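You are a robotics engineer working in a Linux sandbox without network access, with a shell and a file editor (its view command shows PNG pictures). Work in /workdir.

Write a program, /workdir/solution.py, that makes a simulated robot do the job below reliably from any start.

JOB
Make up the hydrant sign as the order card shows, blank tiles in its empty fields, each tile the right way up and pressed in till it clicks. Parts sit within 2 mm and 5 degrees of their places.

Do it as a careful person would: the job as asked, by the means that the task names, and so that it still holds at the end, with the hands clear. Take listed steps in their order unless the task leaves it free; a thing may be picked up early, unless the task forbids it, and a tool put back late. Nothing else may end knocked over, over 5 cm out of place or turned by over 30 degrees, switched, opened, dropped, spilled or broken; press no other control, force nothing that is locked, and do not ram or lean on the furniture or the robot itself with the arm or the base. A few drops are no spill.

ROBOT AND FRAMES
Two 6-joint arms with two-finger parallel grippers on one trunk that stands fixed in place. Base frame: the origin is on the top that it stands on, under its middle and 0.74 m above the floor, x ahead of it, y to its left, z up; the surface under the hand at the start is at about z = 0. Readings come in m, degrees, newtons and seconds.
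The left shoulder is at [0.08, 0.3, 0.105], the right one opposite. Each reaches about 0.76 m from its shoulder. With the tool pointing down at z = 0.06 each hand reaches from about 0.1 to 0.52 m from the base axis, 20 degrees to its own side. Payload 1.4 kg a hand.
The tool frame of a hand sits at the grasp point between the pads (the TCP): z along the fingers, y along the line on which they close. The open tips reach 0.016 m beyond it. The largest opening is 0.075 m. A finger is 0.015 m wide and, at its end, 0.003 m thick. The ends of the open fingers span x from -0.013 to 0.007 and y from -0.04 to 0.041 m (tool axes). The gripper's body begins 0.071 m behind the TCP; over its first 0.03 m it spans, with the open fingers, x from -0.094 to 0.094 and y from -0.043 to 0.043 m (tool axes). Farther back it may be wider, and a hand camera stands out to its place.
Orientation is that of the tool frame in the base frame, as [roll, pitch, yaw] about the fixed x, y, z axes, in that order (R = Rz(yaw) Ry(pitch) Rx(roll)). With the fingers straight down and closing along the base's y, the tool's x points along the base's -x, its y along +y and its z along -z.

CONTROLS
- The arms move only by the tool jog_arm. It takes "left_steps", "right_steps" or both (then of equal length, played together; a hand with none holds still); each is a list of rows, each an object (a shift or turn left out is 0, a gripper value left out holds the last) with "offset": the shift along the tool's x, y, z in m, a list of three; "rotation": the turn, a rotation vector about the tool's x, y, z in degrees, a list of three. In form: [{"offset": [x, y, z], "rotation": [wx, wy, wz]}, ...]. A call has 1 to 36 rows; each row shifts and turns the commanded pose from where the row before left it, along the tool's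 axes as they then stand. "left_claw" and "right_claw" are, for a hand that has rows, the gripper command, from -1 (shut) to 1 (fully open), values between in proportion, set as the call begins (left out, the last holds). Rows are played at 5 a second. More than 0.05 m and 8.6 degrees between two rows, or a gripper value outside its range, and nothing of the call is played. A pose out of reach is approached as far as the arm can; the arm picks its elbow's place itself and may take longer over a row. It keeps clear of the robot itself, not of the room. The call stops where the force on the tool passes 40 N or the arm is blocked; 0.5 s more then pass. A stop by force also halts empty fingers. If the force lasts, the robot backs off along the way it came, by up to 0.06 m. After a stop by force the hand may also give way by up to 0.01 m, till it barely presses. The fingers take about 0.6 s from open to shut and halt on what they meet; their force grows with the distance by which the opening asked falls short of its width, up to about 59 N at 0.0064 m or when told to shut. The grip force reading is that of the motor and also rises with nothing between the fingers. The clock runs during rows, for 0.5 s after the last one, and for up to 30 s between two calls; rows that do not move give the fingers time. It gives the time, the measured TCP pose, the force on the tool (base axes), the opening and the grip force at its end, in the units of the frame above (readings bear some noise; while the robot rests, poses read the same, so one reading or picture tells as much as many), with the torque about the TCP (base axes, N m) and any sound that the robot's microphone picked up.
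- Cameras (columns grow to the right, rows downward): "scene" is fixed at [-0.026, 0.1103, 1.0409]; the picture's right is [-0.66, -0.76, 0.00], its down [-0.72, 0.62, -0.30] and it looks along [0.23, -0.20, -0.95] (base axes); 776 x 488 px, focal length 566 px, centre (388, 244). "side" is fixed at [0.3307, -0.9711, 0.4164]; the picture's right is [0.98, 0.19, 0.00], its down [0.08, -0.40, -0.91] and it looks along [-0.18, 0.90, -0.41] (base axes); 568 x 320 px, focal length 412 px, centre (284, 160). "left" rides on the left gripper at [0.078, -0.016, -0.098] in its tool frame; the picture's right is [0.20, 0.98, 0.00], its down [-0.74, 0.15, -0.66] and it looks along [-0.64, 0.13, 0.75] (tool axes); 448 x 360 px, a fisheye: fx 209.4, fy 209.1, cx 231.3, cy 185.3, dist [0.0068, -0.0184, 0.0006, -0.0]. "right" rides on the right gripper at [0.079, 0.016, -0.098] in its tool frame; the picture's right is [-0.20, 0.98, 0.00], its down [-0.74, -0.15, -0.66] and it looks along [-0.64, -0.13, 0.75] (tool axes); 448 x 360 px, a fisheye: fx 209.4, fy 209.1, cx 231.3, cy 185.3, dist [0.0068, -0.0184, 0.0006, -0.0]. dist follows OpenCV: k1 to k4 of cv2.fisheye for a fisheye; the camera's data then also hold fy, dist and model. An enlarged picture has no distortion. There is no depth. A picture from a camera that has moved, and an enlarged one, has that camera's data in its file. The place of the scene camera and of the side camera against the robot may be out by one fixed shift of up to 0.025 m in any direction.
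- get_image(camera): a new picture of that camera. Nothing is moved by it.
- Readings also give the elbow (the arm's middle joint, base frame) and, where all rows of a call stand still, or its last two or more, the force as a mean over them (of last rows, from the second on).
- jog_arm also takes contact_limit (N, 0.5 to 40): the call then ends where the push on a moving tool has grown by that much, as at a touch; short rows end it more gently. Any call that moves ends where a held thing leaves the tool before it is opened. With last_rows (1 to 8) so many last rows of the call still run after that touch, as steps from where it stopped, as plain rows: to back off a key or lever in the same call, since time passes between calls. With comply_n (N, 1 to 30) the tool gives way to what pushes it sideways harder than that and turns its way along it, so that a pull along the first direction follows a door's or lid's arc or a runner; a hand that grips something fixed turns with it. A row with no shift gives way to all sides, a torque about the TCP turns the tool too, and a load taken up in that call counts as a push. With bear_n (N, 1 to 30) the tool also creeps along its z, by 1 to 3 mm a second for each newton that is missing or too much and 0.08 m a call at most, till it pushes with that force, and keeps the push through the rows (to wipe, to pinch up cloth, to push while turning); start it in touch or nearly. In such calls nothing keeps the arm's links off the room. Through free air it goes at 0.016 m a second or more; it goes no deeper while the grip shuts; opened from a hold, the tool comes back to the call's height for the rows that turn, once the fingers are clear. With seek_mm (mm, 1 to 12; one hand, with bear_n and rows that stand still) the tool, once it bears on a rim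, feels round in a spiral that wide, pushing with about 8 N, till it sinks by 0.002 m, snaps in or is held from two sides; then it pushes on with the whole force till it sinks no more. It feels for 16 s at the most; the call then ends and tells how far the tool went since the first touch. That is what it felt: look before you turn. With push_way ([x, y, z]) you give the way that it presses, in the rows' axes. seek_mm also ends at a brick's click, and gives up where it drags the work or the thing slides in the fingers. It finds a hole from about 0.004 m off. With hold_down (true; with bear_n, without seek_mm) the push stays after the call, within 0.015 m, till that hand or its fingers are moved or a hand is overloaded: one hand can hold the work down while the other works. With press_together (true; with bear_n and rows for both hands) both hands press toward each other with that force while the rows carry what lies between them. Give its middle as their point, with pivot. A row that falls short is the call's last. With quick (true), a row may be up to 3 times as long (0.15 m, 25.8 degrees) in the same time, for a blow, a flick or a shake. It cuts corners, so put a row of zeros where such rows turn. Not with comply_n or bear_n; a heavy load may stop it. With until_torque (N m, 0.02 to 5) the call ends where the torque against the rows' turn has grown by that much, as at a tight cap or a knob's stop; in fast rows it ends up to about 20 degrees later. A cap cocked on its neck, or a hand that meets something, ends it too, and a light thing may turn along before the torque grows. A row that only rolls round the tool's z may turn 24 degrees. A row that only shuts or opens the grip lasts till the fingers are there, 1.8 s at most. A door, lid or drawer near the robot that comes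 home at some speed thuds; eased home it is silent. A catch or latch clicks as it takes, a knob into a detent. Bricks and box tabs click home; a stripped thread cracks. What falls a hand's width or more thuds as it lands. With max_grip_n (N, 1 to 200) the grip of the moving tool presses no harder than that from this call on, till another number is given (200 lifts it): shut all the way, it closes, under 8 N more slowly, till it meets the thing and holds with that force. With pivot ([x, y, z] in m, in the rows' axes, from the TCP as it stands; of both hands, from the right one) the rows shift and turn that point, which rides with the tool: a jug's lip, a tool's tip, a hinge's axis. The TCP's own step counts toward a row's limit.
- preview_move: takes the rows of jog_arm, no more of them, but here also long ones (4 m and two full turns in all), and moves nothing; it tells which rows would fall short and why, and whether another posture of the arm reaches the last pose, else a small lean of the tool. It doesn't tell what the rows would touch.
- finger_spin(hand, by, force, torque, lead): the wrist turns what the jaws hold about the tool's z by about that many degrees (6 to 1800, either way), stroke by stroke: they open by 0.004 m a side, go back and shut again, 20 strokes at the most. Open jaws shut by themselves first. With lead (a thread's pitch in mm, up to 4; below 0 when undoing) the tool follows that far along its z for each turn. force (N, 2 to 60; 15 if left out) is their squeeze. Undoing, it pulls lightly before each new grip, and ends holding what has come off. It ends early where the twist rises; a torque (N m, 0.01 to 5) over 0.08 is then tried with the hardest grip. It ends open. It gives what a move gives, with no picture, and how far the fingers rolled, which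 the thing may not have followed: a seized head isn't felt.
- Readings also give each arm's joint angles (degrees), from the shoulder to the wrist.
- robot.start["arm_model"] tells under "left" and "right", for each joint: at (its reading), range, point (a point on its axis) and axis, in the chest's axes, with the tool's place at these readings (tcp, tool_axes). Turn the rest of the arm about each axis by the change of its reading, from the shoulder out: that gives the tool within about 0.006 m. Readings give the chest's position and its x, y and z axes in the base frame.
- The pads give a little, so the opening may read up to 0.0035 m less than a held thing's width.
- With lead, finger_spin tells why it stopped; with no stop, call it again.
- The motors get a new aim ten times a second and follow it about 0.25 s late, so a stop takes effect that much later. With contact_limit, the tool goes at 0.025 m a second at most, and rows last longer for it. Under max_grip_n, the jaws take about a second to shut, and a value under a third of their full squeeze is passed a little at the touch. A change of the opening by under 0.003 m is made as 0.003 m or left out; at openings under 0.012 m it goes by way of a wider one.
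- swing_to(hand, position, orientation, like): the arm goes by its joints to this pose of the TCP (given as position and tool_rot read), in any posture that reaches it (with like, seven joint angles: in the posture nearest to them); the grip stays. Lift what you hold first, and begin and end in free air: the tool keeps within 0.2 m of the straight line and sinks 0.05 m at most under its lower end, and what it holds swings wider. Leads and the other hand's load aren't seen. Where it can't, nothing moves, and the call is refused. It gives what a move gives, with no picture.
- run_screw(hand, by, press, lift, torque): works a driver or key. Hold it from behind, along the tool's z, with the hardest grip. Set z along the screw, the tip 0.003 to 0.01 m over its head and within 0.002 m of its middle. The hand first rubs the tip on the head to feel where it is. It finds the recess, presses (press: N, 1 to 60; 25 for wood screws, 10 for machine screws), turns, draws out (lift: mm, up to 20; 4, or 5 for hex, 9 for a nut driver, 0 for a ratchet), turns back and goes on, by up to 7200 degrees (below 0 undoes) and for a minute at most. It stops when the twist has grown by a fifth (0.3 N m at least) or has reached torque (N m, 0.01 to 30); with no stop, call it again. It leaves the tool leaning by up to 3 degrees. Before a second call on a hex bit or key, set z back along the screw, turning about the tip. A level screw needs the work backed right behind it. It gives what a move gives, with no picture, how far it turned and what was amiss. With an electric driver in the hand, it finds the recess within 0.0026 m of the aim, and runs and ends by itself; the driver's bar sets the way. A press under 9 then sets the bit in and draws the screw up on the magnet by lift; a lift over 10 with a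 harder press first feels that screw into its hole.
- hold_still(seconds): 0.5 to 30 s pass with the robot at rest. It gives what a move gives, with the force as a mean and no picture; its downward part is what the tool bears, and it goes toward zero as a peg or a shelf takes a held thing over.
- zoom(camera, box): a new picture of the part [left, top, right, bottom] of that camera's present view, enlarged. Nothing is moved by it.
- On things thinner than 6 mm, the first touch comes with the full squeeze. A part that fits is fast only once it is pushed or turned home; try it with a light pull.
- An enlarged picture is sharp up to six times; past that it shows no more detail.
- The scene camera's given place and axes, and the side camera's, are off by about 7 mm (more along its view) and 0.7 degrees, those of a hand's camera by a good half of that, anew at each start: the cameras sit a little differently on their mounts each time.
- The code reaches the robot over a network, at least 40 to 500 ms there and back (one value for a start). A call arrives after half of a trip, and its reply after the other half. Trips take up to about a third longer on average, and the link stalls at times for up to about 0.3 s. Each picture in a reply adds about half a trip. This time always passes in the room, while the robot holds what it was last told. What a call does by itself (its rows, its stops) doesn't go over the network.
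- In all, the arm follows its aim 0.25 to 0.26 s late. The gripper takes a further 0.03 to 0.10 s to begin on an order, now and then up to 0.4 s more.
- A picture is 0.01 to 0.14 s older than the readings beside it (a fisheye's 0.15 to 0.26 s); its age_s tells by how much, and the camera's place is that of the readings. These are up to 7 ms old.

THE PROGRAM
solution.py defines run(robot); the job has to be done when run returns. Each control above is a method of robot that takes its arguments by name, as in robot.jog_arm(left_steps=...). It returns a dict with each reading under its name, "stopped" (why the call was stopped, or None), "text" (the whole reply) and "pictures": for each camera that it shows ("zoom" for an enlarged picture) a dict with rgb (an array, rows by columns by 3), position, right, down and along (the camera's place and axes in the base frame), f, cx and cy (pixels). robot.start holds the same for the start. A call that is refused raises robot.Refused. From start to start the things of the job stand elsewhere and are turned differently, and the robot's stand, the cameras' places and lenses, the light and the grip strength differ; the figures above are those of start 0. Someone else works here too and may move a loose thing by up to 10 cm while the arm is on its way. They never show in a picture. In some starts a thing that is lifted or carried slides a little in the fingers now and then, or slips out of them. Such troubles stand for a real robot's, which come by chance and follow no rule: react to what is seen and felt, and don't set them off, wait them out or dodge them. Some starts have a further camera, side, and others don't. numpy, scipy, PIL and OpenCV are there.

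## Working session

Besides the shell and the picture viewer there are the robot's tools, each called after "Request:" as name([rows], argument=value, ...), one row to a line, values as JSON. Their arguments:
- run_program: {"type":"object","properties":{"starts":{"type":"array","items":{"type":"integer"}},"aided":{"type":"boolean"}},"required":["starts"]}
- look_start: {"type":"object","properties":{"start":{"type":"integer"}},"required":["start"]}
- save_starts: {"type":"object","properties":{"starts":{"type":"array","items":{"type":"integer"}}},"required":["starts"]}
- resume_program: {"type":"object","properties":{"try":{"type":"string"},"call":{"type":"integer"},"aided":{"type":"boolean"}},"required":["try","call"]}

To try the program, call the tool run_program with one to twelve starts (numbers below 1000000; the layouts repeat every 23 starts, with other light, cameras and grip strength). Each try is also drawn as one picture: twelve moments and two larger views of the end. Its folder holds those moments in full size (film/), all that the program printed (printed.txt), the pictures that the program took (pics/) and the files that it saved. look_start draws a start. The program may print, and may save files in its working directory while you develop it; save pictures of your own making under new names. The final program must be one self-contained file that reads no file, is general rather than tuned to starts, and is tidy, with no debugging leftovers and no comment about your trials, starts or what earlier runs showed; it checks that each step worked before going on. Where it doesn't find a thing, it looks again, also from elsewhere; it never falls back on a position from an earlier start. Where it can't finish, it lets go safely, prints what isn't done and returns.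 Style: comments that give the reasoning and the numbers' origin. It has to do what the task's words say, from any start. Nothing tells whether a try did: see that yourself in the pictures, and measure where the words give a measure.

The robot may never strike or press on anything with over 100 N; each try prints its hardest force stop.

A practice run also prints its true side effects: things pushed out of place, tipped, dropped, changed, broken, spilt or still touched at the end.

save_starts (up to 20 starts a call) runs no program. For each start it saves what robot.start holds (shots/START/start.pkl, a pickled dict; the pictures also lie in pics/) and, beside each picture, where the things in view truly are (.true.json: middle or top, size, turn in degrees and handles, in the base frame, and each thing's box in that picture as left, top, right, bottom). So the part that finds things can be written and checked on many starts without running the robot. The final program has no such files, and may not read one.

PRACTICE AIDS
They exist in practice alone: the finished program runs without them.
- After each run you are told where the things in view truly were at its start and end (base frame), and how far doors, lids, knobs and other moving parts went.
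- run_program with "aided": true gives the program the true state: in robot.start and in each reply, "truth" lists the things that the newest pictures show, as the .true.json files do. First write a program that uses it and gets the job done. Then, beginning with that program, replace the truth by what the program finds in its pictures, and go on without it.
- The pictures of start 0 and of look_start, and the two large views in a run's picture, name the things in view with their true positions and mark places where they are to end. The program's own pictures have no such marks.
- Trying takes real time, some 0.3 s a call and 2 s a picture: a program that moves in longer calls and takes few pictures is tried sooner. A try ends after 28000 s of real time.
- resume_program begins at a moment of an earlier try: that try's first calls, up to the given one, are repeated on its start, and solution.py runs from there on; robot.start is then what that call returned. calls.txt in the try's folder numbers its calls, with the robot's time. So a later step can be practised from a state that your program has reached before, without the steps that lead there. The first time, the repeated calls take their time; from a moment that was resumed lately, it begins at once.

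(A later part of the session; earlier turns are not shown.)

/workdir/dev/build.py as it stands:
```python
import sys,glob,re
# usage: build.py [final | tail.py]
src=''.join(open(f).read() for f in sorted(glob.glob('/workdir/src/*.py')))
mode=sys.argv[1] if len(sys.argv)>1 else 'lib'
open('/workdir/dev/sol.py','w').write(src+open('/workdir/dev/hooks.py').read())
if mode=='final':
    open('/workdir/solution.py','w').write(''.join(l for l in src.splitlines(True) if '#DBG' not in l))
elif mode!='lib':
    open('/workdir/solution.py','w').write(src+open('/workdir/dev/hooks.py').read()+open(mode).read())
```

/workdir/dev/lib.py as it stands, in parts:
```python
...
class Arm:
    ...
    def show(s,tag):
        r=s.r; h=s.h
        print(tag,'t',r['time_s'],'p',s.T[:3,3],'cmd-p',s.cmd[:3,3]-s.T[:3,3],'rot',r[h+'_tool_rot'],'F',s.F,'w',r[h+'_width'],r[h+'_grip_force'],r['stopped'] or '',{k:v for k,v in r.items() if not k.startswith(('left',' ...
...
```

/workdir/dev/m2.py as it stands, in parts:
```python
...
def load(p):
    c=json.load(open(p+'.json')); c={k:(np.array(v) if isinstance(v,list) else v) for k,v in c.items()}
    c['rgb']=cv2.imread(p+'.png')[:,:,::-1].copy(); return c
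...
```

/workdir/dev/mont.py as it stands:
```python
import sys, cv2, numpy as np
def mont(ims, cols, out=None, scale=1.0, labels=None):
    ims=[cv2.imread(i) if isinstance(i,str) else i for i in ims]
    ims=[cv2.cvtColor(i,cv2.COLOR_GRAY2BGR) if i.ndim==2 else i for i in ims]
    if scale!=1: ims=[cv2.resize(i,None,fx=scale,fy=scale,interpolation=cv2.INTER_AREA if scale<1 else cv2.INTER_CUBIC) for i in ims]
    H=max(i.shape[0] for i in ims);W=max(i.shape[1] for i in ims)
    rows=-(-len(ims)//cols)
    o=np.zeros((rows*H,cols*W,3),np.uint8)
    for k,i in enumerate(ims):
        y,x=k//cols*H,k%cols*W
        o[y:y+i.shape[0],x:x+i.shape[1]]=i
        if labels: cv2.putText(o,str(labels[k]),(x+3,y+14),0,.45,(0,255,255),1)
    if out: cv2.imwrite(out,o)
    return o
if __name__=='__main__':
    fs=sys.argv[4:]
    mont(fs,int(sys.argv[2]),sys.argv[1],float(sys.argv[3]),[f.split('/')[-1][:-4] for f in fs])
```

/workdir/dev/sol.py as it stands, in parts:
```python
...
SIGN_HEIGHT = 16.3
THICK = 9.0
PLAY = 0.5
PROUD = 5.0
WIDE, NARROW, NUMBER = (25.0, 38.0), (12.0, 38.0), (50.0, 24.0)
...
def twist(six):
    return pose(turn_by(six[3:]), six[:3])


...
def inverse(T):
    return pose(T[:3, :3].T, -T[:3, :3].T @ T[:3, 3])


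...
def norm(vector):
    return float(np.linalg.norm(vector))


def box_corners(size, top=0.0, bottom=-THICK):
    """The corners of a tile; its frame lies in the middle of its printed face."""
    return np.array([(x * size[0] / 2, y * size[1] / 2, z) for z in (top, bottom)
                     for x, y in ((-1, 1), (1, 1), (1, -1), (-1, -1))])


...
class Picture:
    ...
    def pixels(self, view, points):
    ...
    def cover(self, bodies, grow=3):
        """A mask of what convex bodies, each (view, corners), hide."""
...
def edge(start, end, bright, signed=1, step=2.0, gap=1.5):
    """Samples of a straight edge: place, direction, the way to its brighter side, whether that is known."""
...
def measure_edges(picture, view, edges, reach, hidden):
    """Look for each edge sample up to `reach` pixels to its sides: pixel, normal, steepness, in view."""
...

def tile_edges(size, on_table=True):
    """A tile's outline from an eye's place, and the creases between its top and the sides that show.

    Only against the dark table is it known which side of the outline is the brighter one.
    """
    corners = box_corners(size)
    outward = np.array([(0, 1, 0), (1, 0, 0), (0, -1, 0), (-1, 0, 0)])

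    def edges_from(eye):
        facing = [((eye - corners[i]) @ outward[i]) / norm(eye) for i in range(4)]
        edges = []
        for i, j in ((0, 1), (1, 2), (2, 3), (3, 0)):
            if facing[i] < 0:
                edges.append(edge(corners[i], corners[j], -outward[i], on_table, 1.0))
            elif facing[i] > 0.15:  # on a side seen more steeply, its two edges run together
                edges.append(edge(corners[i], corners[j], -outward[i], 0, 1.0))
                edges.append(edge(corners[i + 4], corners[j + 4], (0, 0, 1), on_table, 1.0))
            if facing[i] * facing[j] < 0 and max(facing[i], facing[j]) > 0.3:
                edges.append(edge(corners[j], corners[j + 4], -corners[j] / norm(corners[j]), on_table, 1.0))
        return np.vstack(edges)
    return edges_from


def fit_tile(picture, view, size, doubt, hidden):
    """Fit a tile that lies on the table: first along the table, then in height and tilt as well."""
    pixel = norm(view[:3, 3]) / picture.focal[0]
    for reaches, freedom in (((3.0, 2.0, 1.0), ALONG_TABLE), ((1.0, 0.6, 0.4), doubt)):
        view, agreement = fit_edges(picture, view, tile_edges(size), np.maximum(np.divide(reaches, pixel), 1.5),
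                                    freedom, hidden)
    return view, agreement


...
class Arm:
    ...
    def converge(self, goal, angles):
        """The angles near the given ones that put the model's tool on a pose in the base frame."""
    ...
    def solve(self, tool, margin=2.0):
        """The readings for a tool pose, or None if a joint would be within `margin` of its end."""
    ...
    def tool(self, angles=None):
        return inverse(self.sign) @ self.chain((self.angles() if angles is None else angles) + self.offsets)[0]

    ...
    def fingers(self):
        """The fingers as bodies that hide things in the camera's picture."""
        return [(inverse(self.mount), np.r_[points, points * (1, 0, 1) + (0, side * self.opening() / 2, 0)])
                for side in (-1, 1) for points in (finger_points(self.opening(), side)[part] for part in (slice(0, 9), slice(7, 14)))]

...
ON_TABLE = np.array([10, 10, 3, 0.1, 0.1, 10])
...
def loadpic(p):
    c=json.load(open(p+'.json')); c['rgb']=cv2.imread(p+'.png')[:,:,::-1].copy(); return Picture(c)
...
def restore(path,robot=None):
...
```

Request:
run_program(starts=[0])

```text
start 0: the program ran to its end; ended at 28 s after 133 calls; force stops 0; side effects: none; picture: runs/018_start0/film.png
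truly, at the start (base frame, m): letter tile middle [0.227, -0.402, 0.005], turned -122.0 degrees; digit tile middle [0.286, 0.223, 0.005], turned -123.0 degrees; digit tile middle [0.422, -0.304, 0.005], turned 138.0 degrees; digit tile middle [0.239, 0.068, 0.005], turned -87.0 degrees; number tile middle [0.434, -0.367, 0.005], turned -141.0 degrees; digit tile middle [0.343, -0.495, 0.005], turned 63.0 degrees; digit tile middle [0.305, 0.08, 0.005], turned -82.0 degrees; comma tile middle [0.35, 0.312, 0.005], turned -173.0 degrees; digit tile middle [0.343, -0.407, 0.005], turned -96.0 degrees; blank tile middle [0.275, -0.35, 0.005], turned -74.0 degrees; blank tile middle [0.391, 0.128, 0.005], turned -103.0 degrees; narrow blank tile middle [0.117, -0.221, 0.005], turned 65.0 degrees; blank tile middle [0.15, 0.069, 0.005], turned -55.0 degrees; blank tile middle [0.37, 0.21, 0.005], turned -76.0 degrees; digit tile middle [0.25, 0.163, 0.005], turned -57.0 degrees; comma tile middle [0.108, -0.514, 0.005], turned -169.0 degrees
truly, at the end (base frame, m): letter tile middle [0.227, -0.402, 0.005], turned -122.0 degrees; digit tile middle [0.286, 0.223, 0.005], turned -123.0 degrees; digit tile middle [0.422, -0.304, 0.005], turned 138.0 degrees; digit tile middle [0.239, 0.068, 0.005], turned -87.0 degrees; number tile middle [0.434, -0.367, 0.005], turned -141.0 degrees; digit tile middle [0.343, -0.495, 0.005], turned 63.0 degrees; digit tile middle [0.305, 0.08, 0.005], turned -82.0 degrees; comma tile middle [0.35, 0.312, 0.005], turned -173.0 degrees; digit tile middle [0.343, -0.407, 0.005], turned -96.0 degrees; blank tile middle [0.275, -0.35, 0.005], turned -74.0 degrees; blank tile middle [0.391, 0.128, 0.005], turned -103.0 degrees; narrow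 blank tile middle [0.117, -0.221, 0.005], turned 65.0 degrees; blank tile middle [0.15, 0.069, 0.005], turned -55.0 degrees; blank tile middle [0.37, 0.21, 0.005], turned -76.0 degrees; digit tile middle [0.25, 0.163, 0.005], turned -57.0 degrees; comma tile middle [0.108, -0.514, 0.005], turned -169.0 degrees
```

```bash
cd /workdir && cut -c1-900 runs/018_start0/out.txt | head -5; python3 - <<'E'
import pickle
for k in ('5_0_0','5_0_90','5_-30_0'):
    t,d,q=pickle.load(open(f'runs/018_start0/p_{k}.pkl','rb')); print(k,d,t[:700])
E
```

```text
[1 1s] {'stopped': None, 'text': "right hand would fall short: row 10, 11, 12, 13, 14, 15, 16, 17, 18, 19, 20, 21, 22, 23, 24, 25, 26, 27 (row 10: the arm would meet the robot's body; short by 0.004 m and 0.0 degrees; no clear posture reaches the last pose from here)", 'right hand would fall short': "row 10, 11, 12, 13, 14, 15, 16, 17, 18, 19, 20, 21, 22, 23, 24, 25, 26, 27 (row 10: the arm would meet the robot's body; short by 0.004 m and 0.0 degrees; no clear posture reaches the last pose from here)"}
[1 1s] real 31.84 cpu 4.31
5_0_0 [200, 150, 145, 140, 135, 130, 125, 120, 115, 110, 105, 100, 95, 90, 85, 80, 75, 70, 65, 60] right hand would fall short: row 9, 10, 11, 12, 13, 14, 15, 16, 17, 18, 19, 20, 21, 22, 23, 24, 25, 26, 27 (row 9: the arm would meet the robot's body; short by 0.014 m and 0.0 degrees; no clear posture reaches the last pose from here)
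5_0_90 [200, 150, 145, 140, 135, 130, 125, 120, 115, 110, 105, 100, 95, 90, 85, 80, 75, 70, 65, 60] right hand would fall short: row 14, 15, 16, 17, 18, 19, 20, 21, 22, 23, 24, 25, 26, 27 (row 14: the arm would meet the robot's body; short by 0.003 m and 0.0 degrees; no clear posture reaches the last pose from here)
5_-30_0 [200, 150, 145, 140, 135, 130, 125, 120, 115, 110, 105, 100, 95, 90, 85, 80, 75, 70, 65, 60] right hand would fall short: row 21, 22, 23, 24, 25, 26, 27 (row 21: the arm would meet the robot's body; short by 0.005 m and 0.0 degrees; no clear posture reaches the last pose from here; it does with the tool turned by [-26.0, -2.0, 15.0] degrees about the base axes)
```

```bash
cd /workdir && python3 - <<'E'
import pickle,re,os
print('        ',' '.join('%4d'%s for s in range(-120,121,15)))
for az in (5,50):
  for tilt in (0,-15,-30,15):
    line=[]
    for spin in range(-120,121,15):
        f=f'runs/018_start0/p_{az}_{tilt}_{spin}.pkl'
        if not os.path.exists(f): line.append('   -'); continue
        t,d,q=pickle.load(open(f,'rb')); m=re.search(r'short: row (\d+)',t)
        if not m: line.append('%3d*'%d[-1]); continue
        k=int(m.group(1))-8-1   # rows count from 1; row 8 = d[0]
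        line.append('%4d'%d[k] if k>=0 else '   x')
    print('%3d %4d'%(az,tilt),' '.join(line))
E
```

```text
         -120 -105  -90  -75  -60  -45  -30  -15    0   15   30   45   60   75   90  105  120
  5    0  150  135  130  130  120  100  100  135  200  200  200  125  115  125  130  135  150
  5  -15  145  130  125  115   90   70   80  105  130  135  135  120  100  115  120  135  200
  5  -30  145  125  110   85   70  60*   70   80   95  100  100  105  105   95  115  135  200
  5   15    -  135  130  135  135  120  120  200  200  200  200  120  130  130  130  135    -
 50    0  145  145  130  130  120  100  100  135  200  200  200  140  140  140  200  200  200
 50  -15  145  135  125  110   90   70   80  105  130  135  135  130  140  145  150  200    x
 50  -30  140  125  110   85   65  60*   70   80   95  100  115  125  135  145  200  200    x
 50   15    -  145  145  135  135  120  120  200  200  200  200  145  140  140  145  145    -
```

```bash
cd /workdir && grep -E "^\[(319|32[0-9]|33[0-2]) " runs/017_start3/out.txt | cut -c1-250 | head -14; grep -B12 -A3 "left the tool" runs/017_start1/out.txt | cut -c1-200; python3 - <<'E'
import pickle,glob
for f in glob.glob('runs/018_start0/p_*.pkl'):
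    t,d,q=pickle.load(open(f,'rb'))
    if 'row ' not in t: print(t); break
E
```

```text
[322 581s] seen 1.0 [-1.74 -0.27  0.78  0.01 -0.    0.32] 0.0 rise 0.17
[323 584s] creep [ 38.02 -34.19 142.26  67.17  88.79 -51.73] move [-0.94  1.45  8.47 -9.7  -0.26 -0.36] used [-0.3   0.59 -0.07 -0.06 -0.18 -0.3 ] lag [-0.94  1.39  5.55 -6.42 -0.42 -0.26] miss [ -2.36   2.36 -25.82  -0.21   0.14   0.68]
[324 584s] near 0.0 1.0 place [-288.77 -144.84   -6.62    0.02    0.01    1.64] off [ 2.83  1.19 26.1   0.16  0.09 -0.76]
[325 587s] creep [ 37.72 -33.54 145.1   63.82  88.78 -52.13] move [-0.63  0.09  3.61 -3.64 -0.23  0.15] used [-0.48  0.89  0.44 -0.4  -0.18  0.3 ] lag [-1.13  0.66  5.97 -6.46 -0.43 -0.43] miss [ -1.49   0.71 -24.13   0.43   0.68  -0.08]
[326 587s] near 10.0 1.0 place [-289.15 -144.62   -6.65    0.03    0.02    1.62] off [ 2.02 -0.59 34.31 -0.47  0.63  0.05]
[327 592s] creep [ 37.74 -33.22 143.19  66.25  88.8  -51.25] move [-0.82  0.49  7.57 -8.83 -0.24 -0.93] used [-0.59  0.89  0.74 -0.6  -0.18 -0.3 ] lag [-1.14  0.71  7.99 -8.8  -0.37 -1.04] miss [ -1.81   1.12 -31.64   0.75   0.86  -0.18]
[328 592s] near 0.0 1.0 place [-289.31 -145.01   -6.58    0.04    0.04    1.6 ] off [ 1.9   0.06 31.67 -0.78  0.79  0.12]
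[329 596s] creep [ 37.47 -32.55 143.51  65.63  88.76 -51.44] move [-0.48 -1.04  5.26 -5.35 -0.18 -0.69] used [-0.65 -0.54  0.93 -0.72 -0.18 -0.48] lag [-0.68 -0.34  8.25 -8.19 -0.23 -0.48] miss [ -2.56   3.44 -32.26  -0.08   0.01   0.03]
[330 596s] near 10.0 1.0 place [-289.14 -144.35   -6.36    0.04    0.05    1.59] off [ 2.66  1.86 42.4   0.06 -0.02 -0.03]
[331 600s] creep [ 37.02 -33.79 141.44  67.75  88.64 -52.13] move [ -0.13   1.1    9.24 -10.28  -0.04  -0.11] used [-0.65  0.89  1.04 -0.79 -0.   -0.48] lag [-0.8   1.16  8.36 -9.29 -0.31 -0.65] miss [ -0.5    1.6  -32.78   0.51   0.81  -0.02]
[332 600s] near 0.0 1.0 place [-289.25 -144.7    -6.48    0.05    0.06    1.63] off [ 0.87  0.76 33.18 -0.57  0.75 -0.06]
[250 434s] creep [ 34.62  14.   110.05  57.5   88.4  -54.7 ] move [ 0.   -0.86 -1.81  2.67  0.   -0.  ] used [ 0.   -0.42 -0.67  0.35  0.   -0.  ] lag [-0.19 -0.85 -0.5   0.39  0.03  0.01] miss [-1.33
[252 436s] locate 0.9 0 [-0.74  0.12 -0.02  0.33 -0.49  0.12] F [-0.7 -0.2  4.8]
[252 436s] touch [-0.32  1.26  1.74]
[253 438s] press 12 [-0.5  0.4 13.8]
[254 440s]    * jog_arm {'heard': 'snap'}
[254 440s] press 20 [-0.5 -0.3 19.9]
[255 442s] checkpoint set6
[255 442s] PLAN right (12.0, 38.0) [-212.77 -187.84   -7.3    -0.      0.      2.3 ] 0 (15, 0)
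[259 446s] seen 0.99 [-2.   -0.91  4.06  0.    0.02 -0.22] 0.05 rise -12.2
[260 450s] creep [ 77.1   16.87 100.32  63.92  88.53 -14.7 ] move [ 0.51  3.25  4.19 -7.18  0.2   0.67] used [ 0.3   0.38  0.31 -0.21  0.18  0.41] lag [ 0.13  0.73  0.14 -0.09  0.29  0.49] miss [-0.37
[261 450s] near 0.0 0.66 place [-215.23 -188.92   -3.52   -0.      0.07    2.  ] off [ 0.14 -0.25  1.01 -0.12  0.21  0.27]
[264 454s] held 0.57 36.7 [ -1.15  -0.   -12.24   0.     0.99   0.01] moved [-1.01 -0.    0.68  0.    1.2   0.01]
[265 458s]    * jog_arm {'stopped': 'stopped in row 12 (right hand): the held thing left the tool; the commanded pose is now the measured one', 'stopped in row 12 (right hand)': 'the held thing left t
[266 459s] SHORT [ 21.98  -5.66 124.49  62.78  81.19 -67.46] [ 21.83  -6.32 124.84  63.31  80.99 -67.79] rce: [-0.9, 0.5, 0.4]
right_torque: [0.01, 0.01, -0.04]
right_width: 0.0
```

```bash
cd /workdir && python3 - <<'E'
import re
s=open('src/20_vision.py').read()
a=s.index('def tile_edges'); b=s.index('def fit_tile')
s=s[:a]+'''def tile_edges(size, on_table=True):
    """A tile's outline from an eye's place, and the creases between its top and the sides that show.

    Only against the dark table is it known which side of the outline is the brighter one.
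    """
    corners = box_corners(size)
    outward, up = np.array([(0, 1, 0), (1, 0, 0), (0, -1, 0), (-1, 0, 0)]), np.array([0, 0, 1])

    def edges_from(eye):
        def rounded(start, end, faces, outer=True):
            """An edge where it shows: a little inside the line in which its two faces would meet."""
            out = np.cross(end - start, eye - start) if outer else faces
            out = out * np.sign(out @ faces) / norm(out)
            inset = ROUNDING * (out @ faces - 1) * out
            return edge(start - inset, end - inset, -out, on_table and outer, 1.0)

        facing = [((eye - corners[i]) @ outward[i]) / norm(eye) for i in range(4)]
        edges = []
        for i, j in ((0, 1), (1, 2), (2, 3), (3, 0)):
            if facing[i] < 0:
                edges.append(rounded(corners[i], corners[j], outward[i] + up))
            elif facing[i] > 0.15:  # on a side seen more steeply, its two edges run together
                edges.append(rounded(corners[i], corners[j], outward[i] + up, outer=False))
                edges.append(rounded(corners[i + 4], corners[j + 4], outward[i] - up))
            if facing[i] * facing[j] < 0 and max(facing[i], facing[j]) > 0.3:
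                edges.append(rounded(corners[j], corners[j + 4], outward[i] + outward[j]))
        return np.vstack(edges)
    return edges_from


'''+s[b:]
open('src/20_vision.py','w').write(s)
s=open('src/00_head.py').read().replace('THICK = 9.0\n','THICK = 9.0\nROUNDING = 0.0\n');open('src/00_head.py','w').write(s)
E
python3 dev/build.py lib; ls runs/017_start3/pics | head -5; cat > dev/rnd.py <<'E'
import sol
from sol import *
import re,glob
data=[]
for s in (0,1,3):
    job,_=restore(glob.glob(f'runs/017_start{s}/c*prep.pkl')[0]); last=None
    for l in open(f'runs/017_start{s}/out.txt'):
        if 'PLAN' in l: m=re.search(r'PLAN (\w+) \(([\d.]+), ([\d.]+)',l); arm=job.arms[m[1]=='right']; size=(float(m[2]),float(m[3]))
        if ' near ' in l:
            n=int(l[1:].split()[0]); v=[np.array(x.split(),float) for x in re.findall(r'\[([-\d. ]+)\]',l)]
            if abs(v[1][2])>3: continue
            f=glob.glob(f'runs/017_start{s}/pics/{n:03d}_*.png')
            pic=loadpic(f[0][:-4]); 
            T=pic.camera@inverse(arm.given_mount); q=arm.converge(T,arm.solve(inverse(arm.sign)@T,-50))
            world=inverse(arm.tool(q)@arm.mount); op=38+11 if size!=NUMBER else 35
            arm.reply[arm.name+'_width']=op/1000
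            data.append((s,n,size,pic,world@twist(v[0]),pic.cover(arm.fingers(),4)))
print(len(data)); pickle.dump([(a,b,c,d.__dict__,e,f) for a,b,c,d,e,f in data],open('view/near.pkl','wb'))
for r in (0,.4,.8,1.2,1.6,2):
    sol.ROUNDING=r; out={}
    for s,n,size,pic,view,hid in data:
        v,ag=fit_tile(pic,view,size,ON_TABLE,hid); e=tile_edges(size)(inverse(v)[:3,3]); f,nr,st,vis=measure_edges(pic,v,e,2.5,hid)
        m=((pic.pixels(v,e[:,:3])-f)*nr).sum(1)[(st>4)&(e[:,9]>0)]
        out.setdefault(size,[]).append((ag,np.mean(np.abs(m)),norm(v[:3,3])-norm(view[:3,3])))
    print(r,{k:(len(v),np.mean(v,0)) for k,v in out.items()})
E
python3 dev/rnd.py
```

```text
000_left.json
000_left.png
000_right.json
000_right.png
000_scene.jsonTraceback (most recent call last):
  File "/workdir/dev/rnd.py", line 13, in <module>
    pic=loadpic(f[0][:-4]);
                ~^^^
IndexError: list index out of range
```

```bash
cd /workdir && ls runs/017_start3/pics | grep png | sed -n '30,40p'; ls runs/017_start3/pics | grep -c png; ls runs/017_start0/pics | grep -c png; ls runs/017_start0/pics | tail -3; sed -n '95,104p' runs/017_start3/calls.txt | cut -c1-120; ls runs/017_start3/o*near* | head -3
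```

```text
104_zoom.png
108_zoom.png
113_zoom.png
115_zoom.png
119_zoom.png
124_zoom.png
126_zoom.png
129_zoom.png
131_zoom.png
137_zoom.png
147_zoom.png
106
130
400_zoom.png
401_zoom.json
401_zoom.png
95 138.8 s zoom
96 140.8 s jog_arm
97 143.1 s jog_arm
98 143.4 s zoom
99 146.9 s jog_arm
100 148.0 s swing_to
101 150.2 s jog_arm
102 150.6 s zoom
103 155.9 s jog_arm
104 156.2 s zoom
runs/017_start3/o0095_near.jpg
runs/017_start3/o0123_near.jpg
runs/017_start3/o0154_near.jpg
```

```bash
cd /workdir && sed -i 's|            pic=loadpic(f\[0\]\[:-4\]); |            if not f: continue\n            pic=loadpic(f[0][:-4])|' dev/rnd.py && python3 dev/rnd.py
```

```text
Traceback (most recent call last):
  File "/workdir/dev/rnd.py", line 15, in <module>
    T=pic.camera@inverse(arm.given_mount); q=arm.converge(T,arm.solve(inverse(arm.sign)@T,-50))
                                             ~~~~~~~~~~~~^^^^^^^^^^^^^^^^^^^^^^^^^^^^^^^^^^^^^^
  File "/workdir/dev/sol.py", line 497, in converge
    T, axes, points = self.chain(angles)
                      ~~~~~~~~~~^^^^^^^^
  File "/workdir/dev/sol.py", line 486, in chain
    for axis, point, change in zip(self.axes, self.points, angles - self.at):
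                                                           ~~~~~~~^~~~~~~~~
TypeError: unsupported operand type(s) for -: 'NoneType' and 'float'
```

```bash
cd /workdir && sed -i 's|q=arm.converge(T,arm.solve(inverse(arm.sign)@T,-50))|q=arm.converge(T,last)|; s|        if . near . in l:|        if " creep " in l: last=np.array(re.findall(r"\\[([-\\d. ]+)\\]",l)[0].split(),float)\n        if " near " in l:|' dev/rnd.py && python3 dev/rnd.py
```

```text
10
0 {(12.0, 38.0): (2, array([ 0., nan,  0.])), (25.0, 38.0): (8, array([0.12,  nan, 0.17]))}
0.4 {(12.0, 38.0): (2, array([ 0., nan,  0.])), (25.0, 38.0): (8, array([ 0.12,   nan, -0.13]))}
0.8 {(12.0, 38.0): (2, array([ 0., nan,  0.])), (25.0, 38.0): (8, array([ 0.12,   nan, -0.43]))}
1.2 {(12.0, 38.0): (2, array([ 0., nan,  0.])), (25.0, 38.0): (8, array([ 0.12,   nan, -0.74]))}
1.6 {(12.0, 38.0): (2, array([ 0., nan,  0.])), (25.0, 38.0): (8, array([ 0.12,   nan, -1.05]))}
2 {(12.0, 38.0): (2, array([ 0., nan,  0.])), (25.0, 38.0): (8, array([ 0.12,   nan, -1.35]))}
numpy/_core/fromnumeric.py:3860: RuntimeWarning: Mean of empty slice.
  return _methods._mean(a, axis=axis, dtype=dtype,
numpy/_core/_methods.py:144: RuntimeWarning: invalid value encountered in scalar divide
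  ret = ret.dtype.type(ret / rcount)
```

```bash
cd /workdir && df -h . | tail -1; ls runs/017_start1/o030[0-9]*; python3 dev/mont.py view/a.png 3 1 runs/017_start1/o0305_tiles.jpg runs/017_start1/o0261_near.jpg runs/017_start1/o0264_held.jpg; ls runs/017_start1/o027*; grep -E " seen " runs/017_start{0,1,3}/out.txt | awk '{print $4}' | sort | tr '\n' ' '; grep -E " near " runs/017_start{0,1,3}/out.txt | awk '{print $5}' | sort | tr '\n' ' '
```

```text
/dev/vda        252G  2.4G   79G   3% /
runs/017_start1/o0305_tiles.jpg
runs/017_start1/o0309_tiles.jpg
runs/017_start1/o0273_survey.jpg
runs/017_start1/o0274_survey.jpg
runs/017_start1/o0275_survey.jpg
runs/017_start1/o0276_survey.jpg
runs/017_start1/o0277_survey.jpg
runs/017_start1/o0278_survey.jpg
runs/017_start1/o0279_survey.jpg
0.6 0.67 0.68 0.68 0.7 0.95 0.97 0.97 0.98 0.99 0.99 0.99 0.99 1.0 1.0 1.0 1.0 1.0 1.0 1.0 1.0 1.0 1.0 1.0 1.0 1.0 1.0 1.0 1.0 1.0 1.0 1.0 1.0 1.0 1.0 1.0 1.0 1.0 0.51 0.51 0.51 0.54 0.56 0.63 0.64 0.65 0.66 0.69 0.69 0.71 0.74 0.74 0.75 0.75 0.76 0.76 0.76 0.76 0.76 0.77 0.77 0.77 0.78 0.79 0.79 0.79 0.79 0.79 0.79 0.79 0.79 0.79 0.79 0.8 0.8 0.84 0.87 0.9 1.0 1.0 1.0 1.0 1.0 1.0 1.0 1.0 1.0 1.0 1.0 
```

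View /workdir/view/a.png

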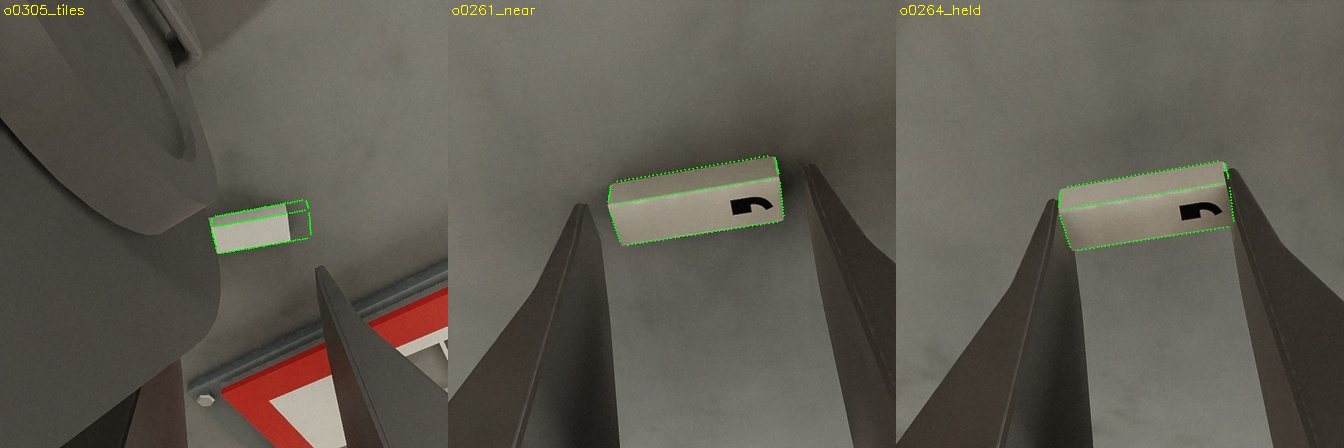

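```bash
cd /workdir && grep -h "\* " runs/017_start0/out.txt runs/017_start3/out.txt | grep -v heard | cut -c1-420 | awk '!s[substr($0,25,40)]++' | head -5; python3 - <<'E'
import pickle
L=pickle.load(open('runs/017_start3/log.pkl','rb'))
print([ (n,name,{k:v for k,v in r.items() if k.startswith('left') and k.split('_')[-1] not in ('position','rot','force','torque','width','joint angles','elbow')}) for n,name,a,r in L if n in (322,323,325)])
E
```

```text
[(322, 'zoom', {}), (323, 'jog_arm', {'left hand out of reach, approached as far as the arm can': "row 6 (row 6: the arm would meet the robot's body; short by 0.003 m and 0.0 degrees)", "left joints allow a turn about the tool's z of": [0.0, -20.0]}), (325, 'jog_arm', {'left_mean force': [0.16, -0.56, 0.8], "left joints allow a turn about the tool's z of": [0.0, -20.0]})]
```

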